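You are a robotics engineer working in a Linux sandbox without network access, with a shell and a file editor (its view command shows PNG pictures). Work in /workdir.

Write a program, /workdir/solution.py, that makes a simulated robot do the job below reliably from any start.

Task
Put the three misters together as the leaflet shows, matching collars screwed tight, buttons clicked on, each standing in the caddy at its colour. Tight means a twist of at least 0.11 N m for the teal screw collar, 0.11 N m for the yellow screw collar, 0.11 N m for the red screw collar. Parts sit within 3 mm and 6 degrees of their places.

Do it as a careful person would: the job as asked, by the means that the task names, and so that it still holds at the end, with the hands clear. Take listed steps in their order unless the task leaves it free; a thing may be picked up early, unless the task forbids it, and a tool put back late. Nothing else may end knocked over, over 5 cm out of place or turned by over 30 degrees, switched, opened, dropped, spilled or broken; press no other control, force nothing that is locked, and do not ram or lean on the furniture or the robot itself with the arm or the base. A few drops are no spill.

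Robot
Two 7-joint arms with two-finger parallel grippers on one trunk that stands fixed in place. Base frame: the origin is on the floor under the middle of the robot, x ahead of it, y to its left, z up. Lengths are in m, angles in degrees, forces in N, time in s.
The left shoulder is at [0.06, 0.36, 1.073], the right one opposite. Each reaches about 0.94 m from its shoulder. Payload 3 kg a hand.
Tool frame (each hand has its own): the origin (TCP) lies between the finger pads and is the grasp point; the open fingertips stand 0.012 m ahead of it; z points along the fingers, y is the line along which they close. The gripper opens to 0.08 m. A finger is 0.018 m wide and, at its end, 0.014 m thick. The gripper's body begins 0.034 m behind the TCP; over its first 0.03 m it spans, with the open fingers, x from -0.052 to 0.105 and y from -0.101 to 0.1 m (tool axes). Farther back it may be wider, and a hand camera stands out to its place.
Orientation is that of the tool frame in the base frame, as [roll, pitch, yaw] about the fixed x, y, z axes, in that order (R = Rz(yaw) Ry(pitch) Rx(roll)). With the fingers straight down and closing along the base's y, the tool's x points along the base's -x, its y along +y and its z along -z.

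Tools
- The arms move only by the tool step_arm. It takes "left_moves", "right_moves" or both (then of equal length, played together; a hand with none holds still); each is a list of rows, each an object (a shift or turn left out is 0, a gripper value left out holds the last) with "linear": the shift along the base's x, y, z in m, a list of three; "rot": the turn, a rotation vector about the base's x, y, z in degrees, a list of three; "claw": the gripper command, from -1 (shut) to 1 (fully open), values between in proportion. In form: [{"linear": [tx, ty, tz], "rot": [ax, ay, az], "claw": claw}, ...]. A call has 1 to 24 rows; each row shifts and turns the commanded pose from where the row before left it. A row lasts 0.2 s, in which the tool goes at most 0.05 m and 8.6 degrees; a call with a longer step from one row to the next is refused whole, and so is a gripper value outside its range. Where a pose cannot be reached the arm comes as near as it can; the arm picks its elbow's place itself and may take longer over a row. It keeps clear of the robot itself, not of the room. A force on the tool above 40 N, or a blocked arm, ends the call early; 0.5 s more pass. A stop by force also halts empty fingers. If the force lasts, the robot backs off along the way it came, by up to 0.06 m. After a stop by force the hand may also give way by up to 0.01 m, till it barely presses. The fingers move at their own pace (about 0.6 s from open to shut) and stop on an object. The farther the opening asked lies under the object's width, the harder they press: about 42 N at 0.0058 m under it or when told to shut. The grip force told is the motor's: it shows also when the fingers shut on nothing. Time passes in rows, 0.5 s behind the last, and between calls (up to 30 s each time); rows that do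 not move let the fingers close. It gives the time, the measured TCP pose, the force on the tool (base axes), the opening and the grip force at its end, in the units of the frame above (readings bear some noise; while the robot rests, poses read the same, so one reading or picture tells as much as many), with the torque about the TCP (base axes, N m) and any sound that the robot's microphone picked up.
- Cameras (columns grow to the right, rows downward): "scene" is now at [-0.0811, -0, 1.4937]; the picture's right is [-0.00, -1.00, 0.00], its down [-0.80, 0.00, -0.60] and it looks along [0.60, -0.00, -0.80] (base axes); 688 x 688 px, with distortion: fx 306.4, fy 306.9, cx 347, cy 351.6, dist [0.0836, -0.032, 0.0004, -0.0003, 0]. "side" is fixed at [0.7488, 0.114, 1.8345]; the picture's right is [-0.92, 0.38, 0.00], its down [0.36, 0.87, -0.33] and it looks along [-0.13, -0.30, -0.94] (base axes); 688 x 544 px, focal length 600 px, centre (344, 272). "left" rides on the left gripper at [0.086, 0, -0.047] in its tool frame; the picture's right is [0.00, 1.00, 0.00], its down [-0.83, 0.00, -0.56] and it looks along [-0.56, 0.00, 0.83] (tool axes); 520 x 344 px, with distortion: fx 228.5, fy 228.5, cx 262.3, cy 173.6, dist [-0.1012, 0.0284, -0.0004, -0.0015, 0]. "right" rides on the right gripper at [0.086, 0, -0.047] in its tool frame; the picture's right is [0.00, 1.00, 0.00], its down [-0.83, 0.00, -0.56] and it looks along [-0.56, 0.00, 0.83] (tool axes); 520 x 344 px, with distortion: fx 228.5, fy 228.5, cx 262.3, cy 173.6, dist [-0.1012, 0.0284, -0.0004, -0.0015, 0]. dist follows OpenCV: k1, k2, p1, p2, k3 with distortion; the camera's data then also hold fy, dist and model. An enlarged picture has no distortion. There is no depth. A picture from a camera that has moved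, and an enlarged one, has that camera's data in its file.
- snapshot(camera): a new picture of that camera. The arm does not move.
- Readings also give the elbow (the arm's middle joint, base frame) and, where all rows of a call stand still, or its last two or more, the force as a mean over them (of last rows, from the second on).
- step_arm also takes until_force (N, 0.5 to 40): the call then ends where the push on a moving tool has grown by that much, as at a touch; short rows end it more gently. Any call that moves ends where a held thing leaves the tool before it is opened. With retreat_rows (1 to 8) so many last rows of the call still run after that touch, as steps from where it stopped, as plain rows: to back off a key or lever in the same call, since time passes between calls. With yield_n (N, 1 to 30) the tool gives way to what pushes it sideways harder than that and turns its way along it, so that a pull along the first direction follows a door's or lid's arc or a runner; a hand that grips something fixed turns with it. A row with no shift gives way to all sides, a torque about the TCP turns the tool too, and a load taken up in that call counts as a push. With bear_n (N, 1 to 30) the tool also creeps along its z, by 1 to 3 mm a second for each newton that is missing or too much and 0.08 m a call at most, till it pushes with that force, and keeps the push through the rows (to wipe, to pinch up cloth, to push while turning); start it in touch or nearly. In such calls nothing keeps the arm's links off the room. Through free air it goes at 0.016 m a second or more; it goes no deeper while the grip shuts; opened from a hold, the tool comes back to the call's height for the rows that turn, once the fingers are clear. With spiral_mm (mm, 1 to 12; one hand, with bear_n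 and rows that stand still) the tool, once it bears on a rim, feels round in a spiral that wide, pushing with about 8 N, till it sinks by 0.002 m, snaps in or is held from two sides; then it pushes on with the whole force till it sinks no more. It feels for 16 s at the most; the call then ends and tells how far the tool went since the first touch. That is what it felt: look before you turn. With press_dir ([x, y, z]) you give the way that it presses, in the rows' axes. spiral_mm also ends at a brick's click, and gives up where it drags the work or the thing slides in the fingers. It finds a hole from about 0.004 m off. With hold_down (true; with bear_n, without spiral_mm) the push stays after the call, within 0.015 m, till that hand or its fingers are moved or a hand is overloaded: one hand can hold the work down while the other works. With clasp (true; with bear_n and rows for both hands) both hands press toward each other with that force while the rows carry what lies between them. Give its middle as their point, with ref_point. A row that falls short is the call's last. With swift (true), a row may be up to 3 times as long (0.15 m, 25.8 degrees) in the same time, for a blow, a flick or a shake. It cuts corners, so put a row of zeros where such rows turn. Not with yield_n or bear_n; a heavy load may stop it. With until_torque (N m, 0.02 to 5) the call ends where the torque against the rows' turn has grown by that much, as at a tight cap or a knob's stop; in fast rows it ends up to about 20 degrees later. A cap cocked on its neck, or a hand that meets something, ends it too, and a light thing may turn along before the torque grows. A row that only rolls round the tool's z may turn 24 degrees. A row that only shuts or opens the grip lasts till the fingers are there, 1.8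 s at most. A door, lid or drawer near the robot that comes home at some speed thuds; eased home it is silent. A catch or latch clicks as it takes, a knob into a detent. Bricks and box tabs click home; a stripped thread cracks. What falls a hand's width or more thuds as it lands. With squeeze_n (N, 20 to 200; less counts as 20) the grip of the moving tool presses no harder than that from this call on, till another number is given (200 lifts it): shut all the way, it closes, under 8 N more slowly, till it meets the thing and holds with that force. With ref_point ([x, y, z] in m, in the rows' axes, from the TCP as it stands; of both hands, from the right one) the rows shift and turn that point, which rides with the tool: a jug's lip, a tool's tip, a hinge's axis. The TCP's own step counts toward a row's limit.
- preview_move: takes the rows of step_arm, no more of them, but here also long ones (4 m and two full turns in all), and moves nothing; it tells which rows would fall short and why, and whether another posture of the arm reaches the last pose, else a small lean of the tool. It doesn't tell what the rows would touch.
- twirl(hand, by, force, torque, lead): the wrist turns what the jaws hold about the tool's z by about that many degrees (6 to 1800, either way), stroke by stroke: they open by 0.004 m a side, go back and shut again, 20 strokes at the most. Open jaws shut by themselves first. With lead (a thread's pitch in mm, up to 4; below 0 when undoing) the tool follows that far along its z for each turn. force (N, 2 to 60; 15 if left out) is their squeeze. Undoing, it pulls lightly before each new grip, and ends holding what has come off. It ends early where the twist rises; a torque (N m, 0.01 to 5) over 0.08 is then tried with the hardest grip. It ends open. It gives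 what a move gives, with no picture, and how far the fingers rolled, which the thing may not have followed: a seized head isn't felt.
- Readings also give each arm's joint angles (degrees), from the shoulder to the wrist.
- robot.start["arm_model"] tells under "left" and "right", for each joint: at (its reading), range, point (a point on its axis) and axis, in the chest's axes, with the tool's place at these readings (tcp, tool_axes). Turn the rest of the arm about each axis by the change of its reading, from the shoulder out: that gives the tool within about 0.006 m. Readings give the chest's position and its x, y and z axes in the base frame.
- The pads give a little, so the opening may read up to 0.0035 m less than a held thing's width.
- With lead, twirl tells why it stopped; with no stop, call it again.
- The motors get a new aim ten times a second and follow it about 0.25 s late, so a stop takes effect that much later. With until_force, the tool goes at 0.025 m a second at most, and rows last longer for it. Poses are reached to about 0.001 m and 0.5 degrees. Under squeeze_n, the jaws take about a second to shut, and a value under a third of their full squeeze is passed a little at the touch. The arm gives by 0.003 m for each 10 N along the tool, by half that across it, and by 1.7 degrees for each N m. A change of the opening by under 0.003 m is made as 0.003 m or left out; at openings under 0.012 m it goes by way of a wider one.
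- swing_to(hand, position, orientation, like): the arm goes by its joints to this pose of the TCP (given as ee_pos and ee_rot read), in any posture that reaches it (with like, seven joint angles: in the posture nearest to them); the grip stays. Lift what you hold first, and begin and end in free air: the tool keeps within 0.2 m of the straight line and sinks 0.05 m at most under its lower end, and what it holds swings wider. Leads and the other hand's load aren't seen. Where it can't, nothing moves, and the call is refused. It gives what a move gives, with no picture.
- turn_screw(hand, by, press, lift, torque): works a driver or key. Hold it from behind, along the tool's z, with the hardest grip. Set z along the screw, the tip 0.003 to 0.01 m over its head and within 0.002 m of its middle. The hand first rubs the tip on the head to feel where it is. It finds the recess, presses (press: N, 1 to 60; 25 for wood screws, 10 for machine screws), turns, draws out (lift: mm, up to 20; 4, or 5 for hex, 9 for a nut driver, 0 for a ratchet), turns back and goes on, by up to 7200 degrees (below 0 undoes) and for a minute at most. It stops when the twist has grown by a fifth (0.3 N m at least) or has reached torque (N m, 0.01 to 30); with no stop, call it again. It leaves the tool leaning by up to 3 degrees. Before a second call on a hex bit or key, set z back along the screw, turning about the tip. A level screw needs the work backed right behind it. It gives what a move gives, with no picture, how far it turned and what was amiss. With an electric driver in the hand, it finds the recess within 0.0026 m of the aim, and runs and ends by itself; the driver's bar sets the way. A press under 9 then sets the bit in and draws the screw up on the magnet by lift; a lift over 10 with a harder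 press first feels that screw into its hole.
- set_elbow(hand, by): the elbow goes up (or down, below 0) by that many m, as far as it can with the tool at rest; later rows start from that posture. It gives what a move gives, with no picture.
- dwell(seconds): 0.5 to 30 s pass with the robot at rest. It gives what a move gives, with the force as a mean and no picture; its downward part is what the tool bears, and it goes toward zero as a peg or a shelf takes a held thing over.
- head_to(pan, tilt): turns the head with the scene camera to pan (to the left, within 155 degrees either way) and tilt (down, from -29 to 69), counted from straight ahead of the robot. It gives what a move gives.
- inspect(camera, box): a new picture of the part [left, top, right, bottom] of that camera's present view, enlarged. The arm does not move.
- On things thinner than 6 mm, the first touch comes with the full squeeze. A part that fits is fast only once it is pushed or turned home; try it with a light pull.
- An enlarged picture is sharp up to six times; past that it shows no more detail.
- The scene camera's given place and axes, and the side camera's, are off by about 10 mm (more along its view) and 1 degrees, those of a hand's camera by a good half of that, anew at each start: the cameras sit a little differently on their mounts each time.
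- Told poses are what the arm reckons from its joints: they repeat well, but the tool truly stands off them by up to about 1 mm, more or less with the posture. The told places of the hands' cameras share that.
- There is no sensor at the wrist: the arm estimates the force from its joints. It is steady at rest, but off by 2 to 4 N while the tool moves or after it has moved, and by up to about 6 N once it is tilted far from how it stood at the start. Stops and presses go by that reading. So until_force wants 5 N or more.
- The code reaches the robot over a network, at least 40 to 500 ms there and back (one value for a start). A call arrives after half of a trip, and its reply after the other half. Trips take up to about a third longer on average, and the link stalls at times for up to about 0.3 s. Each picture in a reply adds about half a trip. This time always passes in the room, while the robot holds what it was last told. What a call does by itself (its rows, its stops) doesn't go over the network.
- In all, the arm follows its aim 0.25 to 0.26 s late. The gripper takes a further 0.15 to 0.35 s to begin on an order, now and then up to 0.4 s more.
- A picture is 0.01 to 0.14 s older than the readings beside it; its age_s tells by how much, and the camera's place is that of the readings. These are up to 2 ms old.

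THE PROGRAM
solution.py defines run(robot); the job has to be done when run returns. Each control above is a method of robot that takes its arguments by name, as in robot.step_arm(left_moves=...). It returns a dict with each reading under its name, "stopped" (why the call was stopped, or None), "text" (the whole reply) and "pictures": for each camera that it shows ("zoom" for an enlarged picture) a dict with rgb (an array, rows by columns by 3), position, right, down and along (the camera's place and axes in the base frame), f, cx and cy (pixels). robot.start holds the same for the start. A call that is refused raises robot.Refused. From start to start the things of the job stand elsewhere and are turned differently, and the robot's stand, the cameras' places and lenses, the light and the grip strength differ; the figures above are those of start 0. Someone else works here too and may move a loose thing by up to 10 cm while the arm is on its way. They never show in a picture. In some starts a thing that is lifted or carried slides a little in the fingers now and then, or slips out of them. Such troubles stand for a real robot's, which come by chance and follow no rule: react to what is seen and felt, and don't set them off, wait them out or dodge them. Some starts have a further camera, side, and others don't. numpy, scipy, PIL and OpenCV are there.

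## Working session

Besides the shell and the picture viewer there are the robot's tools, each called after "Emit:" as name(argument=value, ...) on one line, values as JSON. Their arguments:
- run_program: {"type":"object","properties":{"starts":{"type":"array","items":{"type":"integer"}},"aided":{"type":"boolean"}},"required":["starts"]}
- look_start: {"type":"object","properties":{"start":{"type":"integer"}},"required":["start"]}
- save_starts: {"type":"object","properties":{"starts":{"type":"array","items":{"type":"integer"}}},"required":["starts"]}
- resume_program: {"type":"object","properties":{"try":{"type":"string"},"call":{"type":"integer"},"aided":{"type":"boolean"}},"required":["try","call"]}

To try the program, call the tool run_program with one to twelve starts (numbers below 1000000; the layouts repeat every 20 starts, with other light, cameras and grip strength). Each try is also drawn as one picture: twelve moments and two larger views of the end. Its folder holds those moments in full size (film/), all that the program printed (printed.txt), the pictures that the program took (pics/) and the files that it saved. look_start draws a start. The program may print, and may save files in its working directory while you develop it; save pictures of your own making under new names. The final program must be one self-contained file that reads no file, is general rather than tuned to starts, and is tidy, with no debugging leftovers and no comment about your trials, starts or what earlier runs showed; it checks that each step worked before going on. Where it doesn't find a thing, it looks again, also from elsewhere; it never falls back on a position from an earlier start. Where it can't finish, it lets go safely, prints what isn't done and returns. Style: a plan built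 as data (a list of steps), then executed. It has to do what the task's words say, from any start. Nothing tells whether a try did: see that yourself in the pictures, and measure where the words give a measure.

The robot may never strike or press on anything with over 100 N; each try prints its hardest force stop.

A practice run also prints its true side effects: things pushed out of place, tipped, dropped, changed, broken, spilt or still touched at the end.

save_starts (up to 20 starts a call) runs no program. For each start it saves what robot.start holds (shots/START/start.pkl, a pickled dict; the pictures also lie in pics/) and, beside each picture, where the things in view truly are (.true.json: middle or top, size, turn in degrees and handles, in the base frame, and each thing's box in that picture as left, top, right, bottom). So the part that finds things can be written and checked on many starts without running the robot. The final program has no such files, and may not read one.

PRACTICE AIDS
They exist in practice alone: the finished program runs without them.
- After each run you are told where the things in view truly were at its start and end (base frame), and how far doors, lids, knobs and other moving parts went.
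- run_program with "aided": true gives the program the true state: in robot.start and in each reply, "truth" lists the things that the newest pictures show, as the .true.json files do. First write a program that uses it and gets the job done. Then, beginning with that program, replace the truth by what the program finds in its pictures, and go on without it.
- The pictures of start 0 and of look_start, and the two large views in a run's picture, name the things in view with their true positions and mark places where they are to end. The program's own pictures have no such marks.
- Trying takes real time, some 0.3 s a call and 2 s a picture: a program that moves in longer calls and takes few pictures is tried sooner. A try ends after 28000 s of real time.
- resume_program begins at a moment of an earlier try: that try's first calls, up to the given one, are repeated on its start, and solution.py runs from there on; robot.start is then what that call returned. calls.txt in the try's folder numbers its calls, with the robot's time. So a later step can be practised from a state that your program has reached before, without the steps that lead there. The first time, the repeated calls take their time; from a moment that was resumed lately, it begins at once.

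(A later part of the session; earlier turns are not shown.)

```bash
cd /workdir; cat src/g_bench.py src/f_arm.py
```

```text
# ---------------------------------------------------------------------------- what is on the table

@dataclass(frozen=True)
class Kind:
    """A kind of part. Over, near and seat are heights of its foot on the way to its place."""
    name: str
    shape: Shape        # as it shows where it waits
    whole: Shape        # as it shows in the hand
    width: float        # where it is gripped
    tips: float         # the height of the fingertips over its foot
    rise: float         # the lift that takes it clear of where it waits
    over: float         # clear above its place
    near: float         # just before it can touch
    seat: float         # where it comes to rest
    play: float         # a touch further than this from the seat is something else

    @property
    def opening(self):
        return self.width + 0.011

    def grip(self, foot, heading, tilt):
        return Pose(foot + (self.tips + finger_drop(tilt)) * UP, heading, tilt)

    def other_grips(self):
        """This kind as it is when taken at other places along it, straight across or askew, with that skew."""
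        radii, heights = np.array(self.whole.profile).T * MM
        for z in np.linspace(heights[0] + 0.008, heights[-1] - 0.008, int(self.whole.length / 0.028) + 1):
            stout = 2 * np.interp(z + np.arange(-16, 18) * MM, heights, radii).max()
            for skew in SKEWS:
                c, s, _ = np.abs(level(skew))
                width = np.clip((stout + 0.018 * s) / (c + 1e-9), 0.008, np.hypot(stout, self.whole.length))
                if width < 0.06:
                    yield replace(self, width=width, tips=z - 0.009), skew


def finger_drop(tilt):
    """How far the fingertips reach below the TCP."""
    return 0.0123 * np.cos(np.radians(tilt)) + 0.0088 * abs(np.sin(np.radians(tilt)))


BOTTLES = Kind("bottle", BOTTLE, BOTTLE, 0.022, 0.0867, 0.03, TABLE + 0.052, TABLE + 0.038, CADDY_FLOOR, 0.007)
PUMPS = Kind("pump", PUMP, WHOLE_PUMP, 0.012, 0.0037, 0.105, TABLE + 0.214, TABLE + 0.142, TABLE + 0.107, 0.007)
COLLARS = Kind("collar", COLLAR, COLLAR, 0.029, 0.003, 0.03, TABLE + 0.150, TABLE + 0.121, TABLE + 0.100, 0.0035)
BUTTONS = Kind("button", BUTTON, BUTTON, 0.016, 0.003, 0.03, TABLE + 0.152, TABLE + 0.137, TABLE + 0.124, 0.0035)

# The body of a mister is its bottle with all that has been put onto it so far.
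BARE, PUMPED, SCREWED, FINISHED = BODIES = [
    replace(BOTTLES, name="body", shape=whole.shoulders, whole=whole, width=width, tips=tips, rise=0.044)
    for whole, width, tips in ((BOTTLE, BOTTLES.width, BOTTLES.tips),
                               (BOTTLE.topped(0.099, PUMP), BOTTLES.width, BOTTLES.tips),
                               (MISTER, COLLARS.width, 0.090),
                               (MISTER.topped(0.115, BUTTON), COLLARS.width, 0.090))]
COLLAR_HOME = TABLE + 0.095


@dataclass(eq=False)
class Part:
    """One part of the mister of this colour. Its foot is None while it is not known.

    A part that is astray may have fallen.
    """
    kind: Kind
    colour: str
    foot: np.ndarray = None
    axis: np.ndarray = field(default_factory=UP.copy)
    fitted: bool = False
    astray: bool = False
    last_seen: np.ndarray = None

    @property
    def surface(self):
        return {"pump": "white", "button": "dark"}.get(self.kind.name, self.colour)

    @property
    def width(self):
        """What the fingers should find; a fallen part may be taken anywhere."""
        return None if self.astray else self.kind.width

    @property
    def lean(self):
        return np.degrees(np.arccos(np.clip(self.axis[2], -1, 1)))

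    @property
    def points(self):
        axes = turn(self.lean * level(bearing(self.axis) + 90))
        return self.foot + self.kind.whole.rings().reshape(-1, 3) @ axes.T

    @property
    def blocks(self):
        if self.lean:
            spots = [(self.foot + z * self.axis, r) for r, z in self.kind.whole.slices()]
            return [Block(spot, spot[2] + r, r) for spot, r in spots]
        profile = self.kind.shape.profile
        return [Block(self.foot, self.foot[2] + max(z for r, z in profile if r >= radius) * MM, radius * MM)
                for radius in {r for r, _ in profile}]

    def lose(self, place):
        self.foot, self.axis, self.fitted, self.astray, self.last_seen = None, UP, False, True, place

    def __str__(self):
        return f"the {self.colour} mister's {self.kind.name}"


@dataclass
class Hold:
    """How a hand holds a part: the foot's offset from the TCP at the tilt that keeps it upright."""
    part: Part
    offset: np.ndarray
    tilt: float

    @property
    def kind(self):
        return self.part.kind

    def pose(self, foot, heading):
        return Pose(foot - turn([0, 0, heading]) @ self.offset, heading, self.tilt)

    def over(self, place, heading, tilt):
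        """The pose that brings the part's lowest point to the height of this place, and its middle above it."""
        load = self.points @ attitude(heading, tilt).T
        return Pose(place - at_height((load.max(0) + load.min(0)) / 2, load[:, 2].min()), heading, tilt)

    @property
    def point(self):
        """The foot in the tool frame."""
        return attitude(0, self.tilt).T @ self.offset

    @property
    def points(self):
        """Points all over the part, in the tool frame."""
        return (self.offset + self.kind.whole.rings().reshape(-1, 3)) @ attitude(0, self.tilt)

    def refit(self, view):
        """Measure in a picture how the part sits in the fingers, in which it may have slid."""
        def pose(x):
            axes = view.axes @ (turn([x[4], 0, 0]) @ attitude(0, x[3])).T
            return view.tcp + axes @ x[:3], axes

        best = (-1.0, None, 0.0)
        for slide in np.array([(0, 0, 0), (0, 0, -4), (0, 0, -8)]) * MM:
            x, share = align([view], lambda v, x: self.kind.whole.outline(v, *pose(x)), pose,
                             (*self.offset + slide, self.tilt, 0), (1.4 * MM, 0.4 * MM, 2 * MM, 2.0, 0.4), 0.004)
            merit = share - 0.12 * slide.any()
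            if merit > best[0]:
                best = (merit, x, share)
            if share > 0.9:
                break
        _, x, share = best
        if share > FAIR_FIT:
            self.offset, self.tilt = attitude(0, x[3]) @ view.axes.T @ (pose(x)[0] - view.tcp), x[3]
        return share


class Bench:
    """Where everything was last seen."""

    def __init__(self):
        self.caddy = self.stand = self.leaflet = self.pail = None
        self.parts = {(kind, colour): Part(kind, colour)
                      for kind in (BOTTLES, PUMPS, COLLARS, BUTTONS) for colour in COLOURS}
        self.bare, self.elbow_room = np.zeros((0, 3)), np.zeros(0)
        self.kept_clear = []

    def part(self, kind, colour):
        return self.parts[BOTTLES if kind in BODIES else kind, colour]

    @property
    def known(self):
        return [part for part in self.parts.values() if part.foot is not None]

    def loose(self, *kinds):
        return [part for part in self.known if part.kind in kinds and not (part.fitted or part.astray)]

    def mister(self, colour):
        return [part for part in self.known if part.fitted and part.colour == colour]

    def around(self, point):
        """The parts that are fitted on the upright through this point."""
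        return [part for part in self.known if part.fitted and apart(part.foot, point) < 0.012]

    def join(self, colour, kind):
        """From now on, what is fitted to that mister counts as one body of this kind."""
        body = self.part(BOTTLES, colour)
        body.kind = kind
        for part in self.mister(colour):
            if part is not body:
                part.foot = None

    def displaced(self):
        """The bodies that have been taken out of the caddy."""
        return [part for part in self.parts.values() if part.kind in BODIES and not part.fitted]

    def movable(self, also_fitted):
        """What could be moved out of the way."""
        bodies = [part for part in self.known if part.kind in BODIES and self.mister(part.colour) == [part]]
        return self.loose(BOTTLES, COLLARS, BUTTONS, *BODIES) + (bodies if also_fitted else [])

    def axis(self, colour):
        """A point on the axis of that mister."""
        bottle = self.part(BOTTLES, colour)
        return bottle.foot if bottle in self.mister(colour) else self.caddy.hole(colour)

    def slot(self, colour):
        """Where that mister's pump hangs in the stand."""
        middle, heading = self.stand
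        return at_height(middle + (COLOURS.index(colour) - 1) * PUMP_PITCH * level(heading), TABLE + STAND_SIZE[2])

    def fixtures(self):
        blocks = leaflet_blocks(*self.leaflet) if self.leaflet else []
        if self.pail:
            blocks.append(self.pail)
        if self.caddy:
            blocks.append(Block(self.caddy.middle - HOLE_BACK * level(self.caddy.heading + 90),
                                TABLE + CADDY_SIZE[2], 0.0, np.array(CADDY_SIZE[:2]) / 2, self.caddy.heading))
        if self.stand:
            middle, heading = self.stand
            blocks += [Block(middle, TABLE + height, 0.002, (STAND_SIZE[0] / 2, width / 2), heading)
                       for width, height in ((STAND_SIZE[1], 0.012), (STAND_TOP_WIDTH, STAND_SIZE[2]))]
        return blocks

    def blocks(self, skip=()):
        return self.fixtures() + [block for part in self.known if part not in skip for block in part.blocks]

    def filled(self):
        """Where the bottles and the pumps will be in the end."""
        return {part: at_height(self.caddy.hole(part.colour), part.kind.seat)
                for part in self.loose(BOTTLES, PUMPS, *BODIES)}

    @contextmanager
    def supposing(self, feet):
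        """For planning ahead: these parts count as being at these places, or as gone."""
        real = {part: part.foot for part in feet}
        for part, foot in feet.items():
            part.foot = foot
        try:
            yield
        finally:
            for part, foot in real.items():
                part.foot = foot

    @staticmethod
    def hide(view, parts):
        for part in parts:
            view.cover(part.points)

    def hide_in_front(self, view, point, skip):
        """Mark the parts that stand between the camera and this point."""
        self.hide(view, [part for part in self.known if part not in skip and apart(part.foot, point) > 0.015
                         and apart(part.foot, view.eye) < apart(point, view.eye)])

    def find_caddy(self, views):
        """Find the caddy with a camera that is not calibrated yet, so that its pictures differ a little."""
        views[0].camera.correction = np.zeros(6)
        guesses = [Chart(some).caddies()[0] for some in (views, *([view] for view in views[-4:]))]
        self.caddy, _ = calibrate(views, guesses, 0.018)
        self.caddy.heading, self.caddy.colours = Chart(views).dabs(self.caddy.middle, self.caddy.heading)

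    def follow_caddy(self, views):
        """See whether the caddy has been moved."""
        fits = [align(views, Caddy.outline, Caddy.pose, guess.numbers, (0.01, 0.01, 5), 0.008)
                for guess in (self.caddy, *Chart(views).caddies())]
        numbers, share = max(fits, key=lambda fit: fit[1])
        if share < FAIR_FIT:
            raise Trouble("the caddy is not to be seen")
        if apart(numbers, self.caddy.middle) > 3 * MM or abs(wrap(numbers[2] - self.caddy.heading)) > 2:
            self.move_caddy(numbers)

    def move_caddy(self, numbers):
        holes = {colour: self.caddy.hole(colour) for colour in COLOURS}
        self.caddy.place(numbers)
        for colour in COLOURS:
            for part in self.mister(colour):
                part.foot = part.foot + self.caddy.hole(colour) - holes[colour]

    def find_stand(self, chart):
        score, middle, heading = chart.stand()
        if score < 0.25:
            raise Trouble("the drying stand is not to be seen")
        if self.stand:
            heading = self.stand[1] + wrap(2 * (heading - self.stand[1])) / 2
        self.stand = middle, heading
        for pump in self.waiting(PUMPS):
            pump.foot = self.slot(pump.colour)

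    def find_tall_things(self, views):
        chart, self.leaflet = Chart(views), None
        self.find_stand(chart)
        self.find_loose(chart, BOTTLES)
        cloud = feature_cloud(views)
        unknown = np.min([block.beside(cloud) for block in self.blocks()], 0) > 0.012
        self.leaflet = find_leaflet(cloud[unknown], self.caddy.middle)

    def waiting(self, *kinds):
        """The parts of these kinds that should be standing about, whether seen or not."""
        return [part for part in self.parts.values() if part.kind in kinds and not (part.fitted or part.astray)]

    def find_loose(self, chart, kind):
        """Give each waiting part of this kind the likeliest place that is not taken."""
        for part in self.waiting(kind):
            part.foot = None
        for part in self.waiting(kind):
            score = chart.likeness(kind.name, part.colour)
            score -= np.maximum(np.linalg.norm(chart.grid[..., :2] - self.caddy.middle[:2], axis=2) - 0.36, 0) * 3
            for block in self.blocks():
                score[block.beside(chart.grid) < 0.6 * kind.shape.radius] = -1
            if part.last_seen is not None:
                score[Block(part.last_seen, 0).beside(chart.grid) < 0.012] *= 1.6
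            best, place = chart.peaks(score, 1)[0]
            if best > 0.2:
                part.foot = part.last_seen = place

    def read(self, views):
        """Bring everything up to date from the pictures of a survey."""
        self.follow_caddy(views)
        score, middle = Chart(views, PAIL_AREA).pail()
        if score > 0.45:
            self.pail = Block(middle, TABLE + PAIL_HEIGHT + 0.005, PAIL_RADIUS + 0.008)
        chart = Chart(views)
        self.find_stand(chart)
        for part in self.waiting(COLLARS, BUTTONS):
            part.foot = None
        self.find_loose(chart, BOTTLES)
        views = [view.copy() for view in views]
        for view in views:
            self.hide(view, [part for part in self.known if part.kind in (BOTTLES, *BODIES)])
        chart = Chart(views)
        self.find_loose(chart, COLLARS)
        self.find_loose(chart, BUTTONS)
        self.find_bare(chart)

    def guesses(self, views, part, chance):
        """Where a part that is astray may be, the likeliest first: (middle, axes) pairs."""
        views, shape = [view.copy() for view in views], part.kind.whole
        for view in views:
            self.hide(view, self.known)
        near = self.caddy.middle if part.last_seen is None else part.last_seen
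        found = hunt(views, shape, part.surface, near, chance)[:4]
        homes = [self.slot(part.colour)] * (part.kind is PUMPS) + [at_height(self.axis(part.colour), part.kind.seat)]
        found += [(0.4, foot + shape.middle, np.eye(3)) for foot in homes]
        return [guess[1:] for guess in sorted(found, key=lambda guess: -guess[0])]

    def find_bare(self, chart):
        """The bare places on the table, and how far each is from tall things that are not the job's."""
        strange = chart.ring(chart.layer("pale", 0.08), 0, 0.015) < 0.12
        for block in self.blocks():
            strange &= block.beside(chart.grid) > 0.03
        distance = cv2.distanceTransform((~strange).astype(np.uint8), cv2.DIST_L2, 5) * chart.CELL
        bare = chart.ring(chart.layer("pale", 0.0), 0, 0.04)[::6, ::6] > 0.85
        self.bare, self.elbow_room = chart.grid[::6, ::6][bare] + TABLE * UP, distance[::6, ::6][bare]

    def free_spots(self, arm, part):
        """A few bare places on the table, well away from other things and easy to reach, the best first."""
        if len(self.bare) == 0:
            raise Trouble("no bare place on the table is known")
        with self.supposing(self.filled()):
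            later = self.blocks([part])
        room = np.min([block.beside(self.bare) - 0.4 * min(block.top - TABLE, 0.1)
                       for block in self.blocks([part]) + later + self.kept_clear], 0)
        far = np.max([np.linalg.norm(self.bare - at_height(self.caddy.middle, TABLE), axis=1) - 0.2,
                      np.linalg.norm(self.bare - at_height(arm.shoulder, TABLE), axis=1) - 0.68], 0)
        room = np.minimum(room, self.elbow_room - 0.11)
        merit, spots = np.minimum(room, 0.05) - 0.3 * np.maximum(far, 0), []
        for spot in self.bare[np.argsort(-merit, kind="stable")[:np.sum(merit > merit.max() - 0.025)]]:
            if all(apart(spot, other) > 0.05 for other in spots):
                spots.append(spot)
        return spots[:4]

    def free_spot(self, arm, part):
        return self.free_spots(arm, part)[0]


# ---------------------------------------------------------------------------- the arms

class Link:
    """The robot's controls, its latest readings and what it has heard."""

    def __init__(self, robot):
        self.robot, self.state, self.heard = robot, robot.start, ""

    def call(self, control, **arguments):
        try:
            reply = getattr(self.robot, control)(**arguments)
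        except self.robot.Refused as refusal:
            raise Trouble(f"{control} was refused: {refusal}") from refusal
        if "left_ee_pos" in reply:
            self.state = reply
        self.heard += str(reply.get("heard") or "")
        return reply


class Arm:
    def __init__(self, link, side):
        self.link, self.side = link, side
        self.sign = 1 if side == "left" else -1
        self.shoulder = np.array([0.06, 0.36 * self.sign, 1.073])
        self.rest = Pose(np.array([0.35, 0.50 * self.sign, 1.22]), 0.0)
        self.heading, self.camera, self.hold = 0.0, None, None

    def reading(self, name):
        return np.array(self.link.state[f"{self.side}_{name}"], float)

    @property
    def tcp(self):
        return self.reading("ee_pos")

    @property
    def axes(self):
        return Rotation.from_euler("xyz", self.reading("ee_rot"), degrees=True).as_matrix()

    @property
    def opening(self):
        return float(self.reading("opening"))

    @property
    def pose(self):
        axes = self.axes
        heading = self.heading + wrap(bearing(axes[:, 1]) - 90 - self.heading)
        return Pose(self.tcp, heading, np.degrees(np.arctan2(axes[:, 2] @ level(heading), -axes[2, 2])))

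    def headings(self, point):
        """The headings that the last joint allows over this point, in clockwise order."""
        return np.sort(bearing(point - self.shoulder) + self.sign * np.arange(-195, 106, 10))[::-1]

    def stretch(self, tcps, axes):
        """How far the wrist has to be from the shoulder for these places and axes of the tool."""
        along = axes[:, :, 2]
        span = tcps - HAND_LENGTH * along - self.shoulder
        return np.linalg.norm(span - WRIST_OFFSET * unit(np.cross(np.cross(along, span), along)), axis=1)

    def forearm(self, tcps, axes):
        """With the elbow up, the middles of the balls that cover wrist and forearm."""
        along = axes[:, :, 2]
        wrist = hub = tcps - HAND_LENGTH * along
        for _ in range(3):
            span = np.linalg.norm(wrist - self.shoulder, axis=1, keepdims=True)
            out = (wrist - self.shoulder) / span
            dip = np.arccos(np.minimum((span ** 2 + LOWER_ARM ** 2 - UPPER_ARM ** 2) / (2 * LOWER_ARM * span), 1))
            ahead = np.cos(dip + ELBOW_SET) * out - np.sin(dip + ELBOW_SET) * unit(UP - out[:, 2:] * out)
            across = unit(np.cross(along, ahead))
            wrist = hub - WRIST_OFFSET * np.cross(across, along)
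        return wrist[:, None] + FOREARM[:, :2] @ np.stack([-ahead, self.sign * across], 1)

    def step(self, rows, **options):
        """Play any number of rows, up to the first stop."""
        for first in range(0, len(rows), 20):
            part = rows[first:first + 20]
            reply = self.link.call("step_arm", **{f"{self.side}_moves": part}, **options)
            planned = self.heading + sum(row.get("rot", (0, 0, 0))[2] for row in part)
            self.heading = (self.heading + planned) / 2 if reply.get("stopped") else planned
            self.heading = self.pose.heading
            if reply.get("stopped"):
                break
        return reply

    def raise_elbow(self):
        """Left to itself, the elbow wanders to one side till a joint is at its end."""
        if abs(self.reading("joint angles")[2]) > 15:
            self.link.call("set_elbow", hand=self.side, by=0.3)

    def straighten(self):
        """At rest, undo a twist of the arm that raising the elbow has not cured."""
        if abs(self.reading("joint angles")[2]) > 30:
            self.link.call("swing_to", hand=self.side, position=self.rest.tcp.tolist(),
                           orientation=[180, 0, 180], like=REST_POSTURE)

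    def move(self, goal, stride=0.04):
        """Go straight to goal through free air."""
        for _ in range(4):
            tcp, axes, rows = self.tcp, self.axes, []
            if np.linalg.norm(tcp - goal.tcp) < 2.5 * MM and np.linalg.norm(turn_between(axes, goal.axes)) < 1.2:
                return
            for pose in self.pose.towards(goal, stride, 7.5):
                rows.append({"linear": (pose.tcp - tcp).tolist(), "rot": turn_between(axes, pose.axes).tolist()})
                tcp, axes = pose.tcp, pose.axes
            stopped = self.step(rows).get("stopped")
            if stopped:
                raise Trouble(f"the {self.side} arm was stopped: {stopped}")
        raise Trouble(f"the {self.side} arm does not reach {np.round(goal.tcp, 3)}")

    def settle(self, goal, point=(0.0, 0.0, 0.0)):
        """Go to goal so exactly that this point of the tool is right, seen from above."""
        self.move(goal, 0.015)
        for _ in range(4):
            error = goal.tcp + goal.axes @ point - self.tcp - self.axes @ point
            if np.hypot(*error[:2]) < 0.3 * MM:
                return
            self.step([{"linear": error.tolist()}])

    def touch(self, z):
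        """Sink to height z, or until something is felt twice at one height. True if it was."""
        felt = np.inf
        for _ in range(12):
            depth = self.tcp[2] - z
            if depth < 0.8 * MM:
                return False
            count = int(depth / (2 * MM if depth < 0.025 else 5 * MM)) + 1
            if self.step([{"linear": [0, 0, -depth / count]}] * count, until_force=5.5).get("stopped"):
                if felt - self.tcp[2] < 1.0 * MM:
                    break
                felt = self.tcp[2]
        return True

    def bear(self, force, rows):
        return self.step(rows, bear_n=force, press_dir=[0, 0, -1])

    def roll(self, angle, centre):
        """Rows that turn the hand about the upright through centre."""
        lever = at_height(self.tcp - centre, 0.0)
        if np.linalg.norm(lever) < 0.5 * MM and abs(self.pose.tilt) < 0.8:
            count = int(abs(angle) / 18) + 1
            return [{"rot": [0, 0, angle / count]}] * count
        count = int(abs(angle) / 8) + 1
        places = [turn([0, 0, angle * k / count]) @ lever for k in range(count + 1)]
        return [{"linear": shift.tolist(), "rot": [0, 0, angle / count]} for shift in np.diff(places, axis=0)]

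    def open(self, width):
        if abs(self.opening - width) > 2 * MM:
            self.step([{"claw": min(width / 0.04 - 1, 1.0)}])

    def shut(self, width):
        """Grip, and make sure that something of this width is held."""
        self.step([{"claw": -1.0}])
        if not self.grips(width):
            raise Trouble(f"the {self.side} hand shut to {self.opening / MM:.1f} mm")

    def grips(self, width):
        """Whether the fingers are on something of this width, or with None on anything."""
        return self.opening > 0.6 * MM if width is None else -3.5 * MM < self.opening - width < 1.5 * MM

    def look(self, points=None, margin=0.008):
        """A picture at rest: the whole view, or enlarged around these points."""
        self.link.call("dwell", seconds=0.5)
        if points is None:
            picture = self.link.call("snapshot", camera=self.side)["pictures"][self.side]
            self.camera = self.camera or Camera(picture, self.tcp, self.axes)
        else:
            points = points.reshape(-1, 3)
            whole = View(self.camera.picture, self.camera, self.tcp, self.axes, self.opening)
            pixels, size = whole.project(points), np.array(whole.open.shape[::-1])
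            extent = np.ptp(pixels, axis=0) + 2 * margin * whole.scale(points.mean(0))
            extent = size * np.clip((extent / size).max(), 1 / 5, 1)
            corner = np.clip((pixels.min(0) + pixels.max(0) - extent) / 2, 0, size - extent)
            box = [int(n) for n in (*corner, *(corner + extent))]
            picture = self.link.call("inspect", camera=self.side, box=box)["pictures"]["zoom"]
        return View(picture, self.camera, self.tcp, self.axes, self.opening)
```

```bash
cd /workdir; cat src/a_base.py src/e_room.py src/e_search.py
```

```text
"""Assemble three misters in their caddy: bottles, pumps, screw collars, buttons.

The two hand cameras survey the table and are calibrated on the caddy. The job is a
list of steps. Each step looks at its part and at the place where it goes, chooses an
arm and a way to hold the hand that clears everything else, and checks the result by
sight, by the height of the touch, by the twist or by the click.
"""
import copy
import itertools
from contextlib import contextmanager, suppress
from dataclasses import dataclass, field, replace

import cv2
import numpy as np
from scipy import ndimage
from scipy.optimize import least_squares
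from scipy.spatial.transform import Rotation

MM = 0.001
UP = np.array([0.0, 0.0, 1.0])
COLOURS = ("teal", "yellow", "red")

# The workplace and the kit, in metres.
TABLE = 0.800
AREA = ((0.22, 1.06), (-0.50, 0.42))
PAIL_AREA = ((0.40, 1.00), (0.05, 0.65))
CADDY_SIZE = (0.1954, 0.0756, 0.032)
CADDY_FLOOR = TABLE + 0.008
HOLE_RADIUS, HOLE_PITCH, HOLE_BACK, DAB_FRONT = 0.021, 0.065, 0.008, 0.032
STAND_SIZE = (0.152, 0.064, 0.100)
STAND_TOP_WIDTH, PUMP_PITCH = 0.044, 0.045
PAIL_RADIUS, PAIL_HEIGHT = 0.085, 0.125
LEAFLET_SIZE = (0.420, 0.195, 0.265)
LEAFLET_LEAN, LEAFLET_BORDER, LEAFLET_VOTES = 0.575, 0.014, 25

# The robot, in metres and radians.
UPPER_ARM, LOWER_ARM, ELBOW_SET, WRIST_OFFSET, HAND_LENGTH = 0.327, 0.393, 0.21, 0.088, 0.207
FULL_STRETCH = 0.714        # from shoulder to wrist
REST_POSTURE = [0, -43, 0, 135, 0, 87, 0]
FOREARM = np.array([        # balls: back from the wrist, towards the robot's middle, radius
    (0.0, 0.0, 0.065), (0.0, 0.085, 0.06), (0.09, 0.085, 0.045), (0.18, 0.045, 0.06), (0.27, 0.0, 0.07)])

# How the work is done.
ATTEMPTS = 4
GOOD_FIT = 0.55             # share of a model's outline that has to lie on edges
SURE_FIT = 0.68             # with this share there is no need to look further
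FAIR_FIT = 0.45             # the same for a part of a mister, which others partly hide
LOOK_RISE = 0.045           # the hand looks from this far above a grip
AMPLE = 0.035               # more room than this is no better
AWKWARD = 6.0               # a grip that costs more is avoided
LAYING_DOWN = 30.0          # the cost of laying a fallen part down elsewhere before standing it up
TILTS = (0, -7, 7, -14, 14, -20, 20)
STEEP_TILTS = (*TILTS, 25, -30, -40, -45, -50)
ALL_TILTS = np.arange(-55.0, 61.0, 5.0)
SKEWS = (0, -20, 20, -40, 40, -65, 65, 90)
THREAD_TURN = 820           # degrees; the bottle turns along once its collar is down
SCREW_PRESS = 14            # N
TIGHT = 0.18                # N m: the 0.11 asked, and a margin for the noise of the readings

# Where each hand takes its pictures of the table: TCP, heading, tilt.
SURVEY = {
    "right": ((0.48, -0.40, 1.15, 20, 0), (0.52, -0.46, 1.15, 25, 0), (0.54, -0.34, 1.16, 15, 0),
              (0.62, -0.28, 1.15, 60, -10), (0.66, -0.12, 1.14, 110, -15), (0.62, -0.02, 1.13, 0, -10),
              (0.60, 0.00, 1.13, -60, -10), (0.50, -0.06, 1.15, 0, -30)),
    "left": ((0.50, 0.22, 1.14, -30, -10), (0.60, 0.14, 1.13, -110, -10), (0.65, 0.07, 1.13, -50, -15),
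             (0.56, 0.08, 1.13, 55, -10), (0.54, 0.06, 1.15, -10, -32)),
}


class Trouble(Exception):
    """A step did not go as it should."""


def unit(v):
    return v / np.maximum(np.linalg.norm(v, axis=-1, keepdims=True), 1e-12)


def turn(vector):
    """The rotation matrix of a rotation vector in degrees."""
    return Rotation.from_rotvec(np.array(vector, float), degrees=True).as_matrix()


def turn_between(start, end):
    return Rotation.from_matrix(end @ start.T).as_rotvec(degrees=True)


def wrap(angle):
    return (angle + 180.0) % 360.0 - 180.0


def bearing(v):
    return np.degrees(np.arctan2(v[1], v[0]))


def level(angle):
    """The level unit vector with this bearing."""
    return np.array([np.cos(np.radians(angle)), np.sin(np.radians(angle)), 0.0])


def at_height(point, z):
    return np.array([point[0], point[1], z])


def apart(a, b):
    """The level distance between two points."""
    return float(np.hypot(a[0] - b[0], a[1] - b[1]))


def attitude(heading, tilt=0.0):
    """Tool axes with the camera looking along heading and the fingers tilted that way from down."""
    return turn([0, 0, heading]) @ turn([0, -tilt, 0]) @ np.diag([-1.0, 1.0, -1.0])


@dataclass(frozen=True)
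class Pose:
    """A pose of the tool whose fingers close along a level line. The heading is not wrapped."""
    tcp: np.ndarray
    heading: float
    tilt: float = 0.0

    @property
    def axes(self):
        return attitude(self.heading, self.tilt)

    def shifted(self, shift):
        return Pose(self.tcp + shift, self.heading, self.tilt)

    def above(self, z):
        return Pose(at_height(self.tcp, max(z, self.tcp[2])), self.heading, self.tilt)

    def towards(self, goal, stride, swing):
        """The poses on the straight way to goal, in steps of at most stride and swing."""
        turns = np.array([goal.heading - self.heading, goal.tilt - self.tilt])
        count = int(max(np.linalg.norm(goal.tcp - self.tcp) / stride, np.linalg.norm(turns) / swing)) + 1
        return [Pose(self.tcp + k * (goal.tcp - self.tcp), *((self.heading, self.tilt) + k * turns))
                for k in np.arange(1, count + 1) / count]


# ---------------------------------------------------------------------------- obstacles

def feature_cloud(views):
    """Points over the table on which pairs of pictures agree."""
    sift, matcher = cv2.SIFT_create(contrastThreshold=0.02), cv2.BFMatcher()
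    features = []
    for view in views:
        grey = cv2.cvtColor(view.rgb, cv2.COLOR_RGB2GRAY)
        keys, marks = sift.detectAndCompute(grey, (view.open > 0.5).astype(np.uint8))
        if len(keys) > 2:
            features.append((view.eye, view.rays(np.array([k.pt for k in keys]) - 0.25), marks))
    cloud = [np.zeros((0, 3))]
    for (eye_a, rays_a, marks_a), (eye_b, rays_b, marks_b) in itertools.combinations(features, 2):
        pairs = [(best.queryIdx, best.trainIdx) for best, second in matcher.knnMatch(marks_a, marks_b, 2)
                 if best.distance < 0.85 * second.distance]
        if not pairs:
            continue
        a, b = rays_a[[i for i, _ in pairs]], rays_b[[j for _, j in pairs]]
        cosine, base = (a * b).sum(1), eye_b - eye_a
        sine2 = np.maximum(1 - cosine ** 2, 1e-9)
        reach_a = (a @ base - cosine * (b @ base)) / sine2
        reach_b = (cosine * (a @ base) - b @ base) / sine2
        on_a, on_b = eye_a + reach_a[:, None] * a, eye_b + reach_b[:, None] * b
        good = ((np.linalg.norm(on_a - on_b, axis=1) < 1.5 * MM) & (sine2 > 0.02)
                & (np.minimum(reach_a, reach_b) > 0.1) & (on_a[:, 2] > TABLE + 0.02))
        cloud.append((on_a + on_b)[good] / 2)
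    return np.vstack(cloud)


def find_leaflet(cloud, caddy):
    """The middle of the leaning card's lower edge and its heading, from the print on its face."""
    width, _, height = LEAFLET_SIZE
    cloud = cloud[cloud[:, 2] < TABLE + height]
    best = (LEAFLET_VOTES, None, None, None)
    for heading in np.arange(-180, 0, 1.0):
        edge = cloud @ level(heading + 90) - (cloud[:, 2] - TABLE) * LEAFLET_LEAN
        on_face = np.abs(edge[:, None] - edge) < 0.005
        votes = on_face.sum(1)
        if len(votes) and votes.max() > best[0]:
            chosen = on_face[votes.argmax()]
            best = (votes.max(), heading, edge[chosen].mean(), cloud[chosen] @ level(heading))
    _, heading, edge, along = best
    if heading is None:
        return None
    along = along[(np.abs(along[:, None] - along) < 0.015).sum(1) >= 5]
    if len(along) == 0:
        return None
    half = width / 2 - LEAFLET_BORDER
    beyond = np.median(along) > caddy @ level(heading)
    middle = np.percentile(along, 1) + half if beyond else np.percentile(along, 99) - half
    return at_height(middle * level(heading) + edge * level(heading + 90), TABLE), heading


@dataclass(frozen=True)
class Block:
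    """An obstacle between two heights: a rectangle of these half sizes, grown by radius."""
    middle: np.ndarray
    top: float
    radius: float = 0.0
    half: tuple = (0.0, 0.0)
    heading: float = 0.0
    bottom: float = 0.0

    def beside(self, points):
        c, s, _ = level(self.heading)
        x, y = points[..., 0] - self.middle[0], points[..., 1] - self.middle[1]
        u, v = np.abs(x * c + y * s) - self.half[0], np.abs(y * c - x * s) - self.half[1]
        return np.hypot(np.maximum(u, 0), np.maximum(v, 0)) - self.radius

    def gap(self, points, slack):
        """The room at these points. Heights are well known, so room above counts threefold."""
        aside = np.maximum(self.beside(points), self.bottom - points[..., 2])
        return np.maximum(aside - slack, 3 * (points[..., 2] - self.top - slack))


def leaflet_blocks(edge, heading):
    """The easel: its foot, its leaning board in slices, and the struts behind the board."""
    width, depth, height = LEAFLET_SIZE

    def piece(front, back, low, high, inset=0.0):
        return Block(edge + (front + back) / 2 * level(heading + 90), TABLE + high, 0.002,
                     (width / 2 - inset, (back - front) / 2), heading, TABLE + low)

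    blocks = [piece(0, depth, 0, 2 * MM)]
    for low, high in itertools.pairwise(np.linspace(0, height, 13)):
        blocks.append(piece(low * LEAFLET_LEAN, high * LEAFLET_LEAN, low - 0.012, high))
    for low, high in itertools.pairwise(np.linspace(0, 0.8 * height, 5)):
        blocks.append(piece(high * LEAFLET_LEAN, depth - 0.3 * low, 0, high, inset=0.05))
    return blocks


def least_gap(points, slack, blocks):
    """The least room along the last axis of points. Blocks that leave ample room are not counted."""
    reach = AMPLE + np.max(slack)
    flat, slack = points.reshape(-1, 3), np.broadcast_to(slack, points.shape[:-1]).ravel()
    x, y, z = (column.astype(np.float32) for column in (flat[:, 0], flat[:, 1], flat[:, 2] - slack))
    gaps = 3 * (z - TABLE)
    for block in blocks:
        c, s, _ = np.abs(level(block.heading))
        size = np.array([[c, s], [s, c]]) @ block.half + block.radius + reach
        (x0, y0), (x1, y1) = (block.middle[:2] - size).tolist(), (block.middle[:2] + size).tolist()
        near = np.flatnonzero((z < float(block.top) + AMPLE / 3) & (x > x0) & (x < x1) & (y > y0) & (y < y1))
        if len(near):
            gaps[near] = np.minimum(gaps[near], block.gap(flat[near], slack[near]))
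    return gaps.reshape(points.shape[:-1]).min(-1).astype(float)


def in_sight(eye, points, blocks):
    """Which of these points no block hides from the eye."""
    way = np.arange(4, 130, 6)[:, None] * MM * unit(eye - points)[:, None]
    return least_gap(points[:, None] + way, 0.0, blocks) > 0


def hand_points(opening):
    """Points on the hand in its tool frame, and the slack that each is to have."""
    def slab(x0, x1, y, z):
        return [(a, b, z) for a in np.linspace(x0, x1, int((x1 - x0) / 0.018) + 2)
                for b in np.linspace(-y, y, int(2 * y / 0.018) + 2)]

    fingers = [(x, side * (opening / 2 + y), z)
               for z, half, outer in ((0.0123, 0.009, 0.014), (0.0, 0.009, 0.018),
                                      (-0.012, 0.010, 0.022), (-0.023, 0.011, 0.027))
               for x in (-half, 0, half) for y in (0, outer) for side in (-1, 1)]
    body = [p for z, x in ((-0.034, 0.021), (-0.055, 0.025), (-0.075, 0.028), (-0.095, 0.031))
            for p in slab(-x, x, 0.101, z)]
    body += slab(-0.052, -0.03, 0.017, -0.044) + slab(-0.052, 0.084, 0.017, -0.07)
    body += [(x, y, z) for x, z in ((0.075, -0.052), (0.091, -0.041), (0.105, -0.061)) for y in (-0.013, 0.013)]
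    body += [p for r, z in ((0.045, -0.104), (0.06, -0.14), (0.06, -0.19)) for p in circle(r, z, 14)]
    return np.array(fingers + body), np.r_[np.zeros(len(fingers)), np.full(len(body), 5 * MM)]


# ---------------------------------------------------------------------------- things that have fallen

def hunt(views, shape, surface, near, chance):
    """Likely poses of a part that may lie or lean anywhere about near, as (score, middle, axes).

    The pictures vote for the cells of a box over the table. Many random poses are nudged
    till their insides are full of votes and their surroundings empty.
    """
    chart, cell = Chart(views, [(a - 0.3, a + 0.3) for a in near[:2]]), np.array([Chart.CELL, Chart.CELL, 5 * MM])
    votes = []
    for height in np.arange(0, 0.15, cell[2]):
        votes.append(chart.layer(surface, height) * ramp(sum(weight for _, weight in chart.plane(height)), 1, 3))
        chart.planes.clear()
    votes, corner = np.stack(votes, -1), at_height(chart.grid[0, 0], TABLE)
    inside = np.vstack([circle(0.6 * r, z, 6) for r, z in shape.slices()]) - shape.middle
    outside = np.vstack([circle(r + 6 * MM, z, 6) for r, z in shape.slices()]) - shape.middle
    ends = [circle(0.4 * shape.radius, side * (shape.length / 2 + 6 * MM), 6) for side in (-1, 1)]

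    def score(middles, axes):
        core, shell = (middles[:, None] + p @ axes.transpose(0, 2, 1) for p in (inside, np.vstack([outside, *ends])))
        full, empty = (ndimage.map_coordinates(votes, ((p - corner) / cell).T, order=1, mode="nearest").mean(0)
                       for p in (core, shell))
        return (full - empty - 20 * np.maximum(TABLE - core[..., 2].min(1), 0)
                - 0.7 * np.maximum(np.hypot(*(middles - near)[:, :2].T) - 0.1, 0))

    size = int(4 * shape.radius / chart.CELL) + 5
    odds = np.maximum(votes - ndimage.uniform_filter(votes, (size, size, 1)), 0).astype(float) ** 4 + 1e-9
    odds *= np.exp(-np.linalg.norm(chart.grid[..., :2] - near[:2], axis=2) / 0.1)[..., None]
    cells = np.unravel_index(chance.choice(odds.size, 8000, p=odds.ravel() / odds.sum()), odds.shape)
    middles = corner + cell * np.transpose(cells)
    axes = Rotation.from_quat(chance.normal(size=(len(middles), 4))).as_matrix()
    scores = score(middles, axes)
    for spread in np.geomspace(1, 0.1, 36):
        keep = np.argsort(-scores)[:int(0.93 * len(scores))]
        middles, axes, scores = middles[keep], axes[keep], scores[keep]
        turned = turn(chance.normal(0, 20 * spread, middles.shape)) @ axes
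        turned[chance.random(len(keep)) < 0.1] *= (1, -1, -1)
        shifted = middles + spread * (chance.normal(0, 8 * MM, middles.shape)
                                      + chance.normal(0, 0.2 * shape.length, (len(keep), 1)) * axes[:, :, 2])
        new = score(shifted, turned)
        better = new > scores
        middles[better], axes[better], scores[better] = shifted[better], turned[better], new[better]
    found = []
    for i in np.argsort(-scores):
        if all(np.linalg.norm(middles[i] - middle) > 0.022 for _, middle, _ in found):
            found.append((scores[i], middles[i], axes[i]))
    return found


def fit_fallen(views, shape, surface, middle, axes, blocks):
    """The pose of a part that lies anyhow about this guess, as (share, foot, axis)."""
    def refine(middle, axes, reach):
        def pose(x):
            turned = axes @ turn([*x[3:], 0])
            return x[:3] - turned @ shape.middle, turned

        def outline(view, x):
            foot, turned = pose(x)
            points, tangents = shape.outline(view, foot, turned)
            clear = in_sight(view.eye, foot + points @ turned.T, blocks)
            shown.append(clear.mean())
            return points[clear], tangents[clear]

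        shown = []
        x, share = align(views, outline, pose, (*middle, 0, 0), (reach, reach, reach, 20, 20), reach)
        foot, turned = pose(x)
        sunk = TABLE - (foot + shape.rings() @ turned.T)[..., 2].min()
        return share * ramp(np.mean(shown[-len(views):]), 0.0, 0.3) * ramp(sunk, 0.02, 0.004), x[:3], turned

    def merit(fit):
        """An underside shows one more rim, so it wins a tie."""
        return fit[0] - 0.04 * fit[2][2, 2]

    ways = range(0, 180, 45) if shape.length < 0.03 else [bearing(axes[:, 2])]
    starts = [axes, np.eye(3), *(turn([0, 0, way]) @ turn([0, 90, 0]) for way in ways)]
    fits = [refine(middle, start * flip, 0.011) for start in starts for flip in (1, (1, -1, -1))]
    for count, reach in ((6, 0.006), (3, 0.003)):
        fits = [refine(*fit[1:], reach) for fit in sorted(fits, key=merit)[-count:]]
    share, middle, axes = max(fits, key=merit)
    foot = middle - axes @ shape.middle
    if surface != "white":
        paint = np.percentile([paint_share(view, shape, foot, axes, surface) for view in views], 70)
        share *= ramp(paint, 0.1, 0.5)
    return share, foot, axes[:, 2]
```

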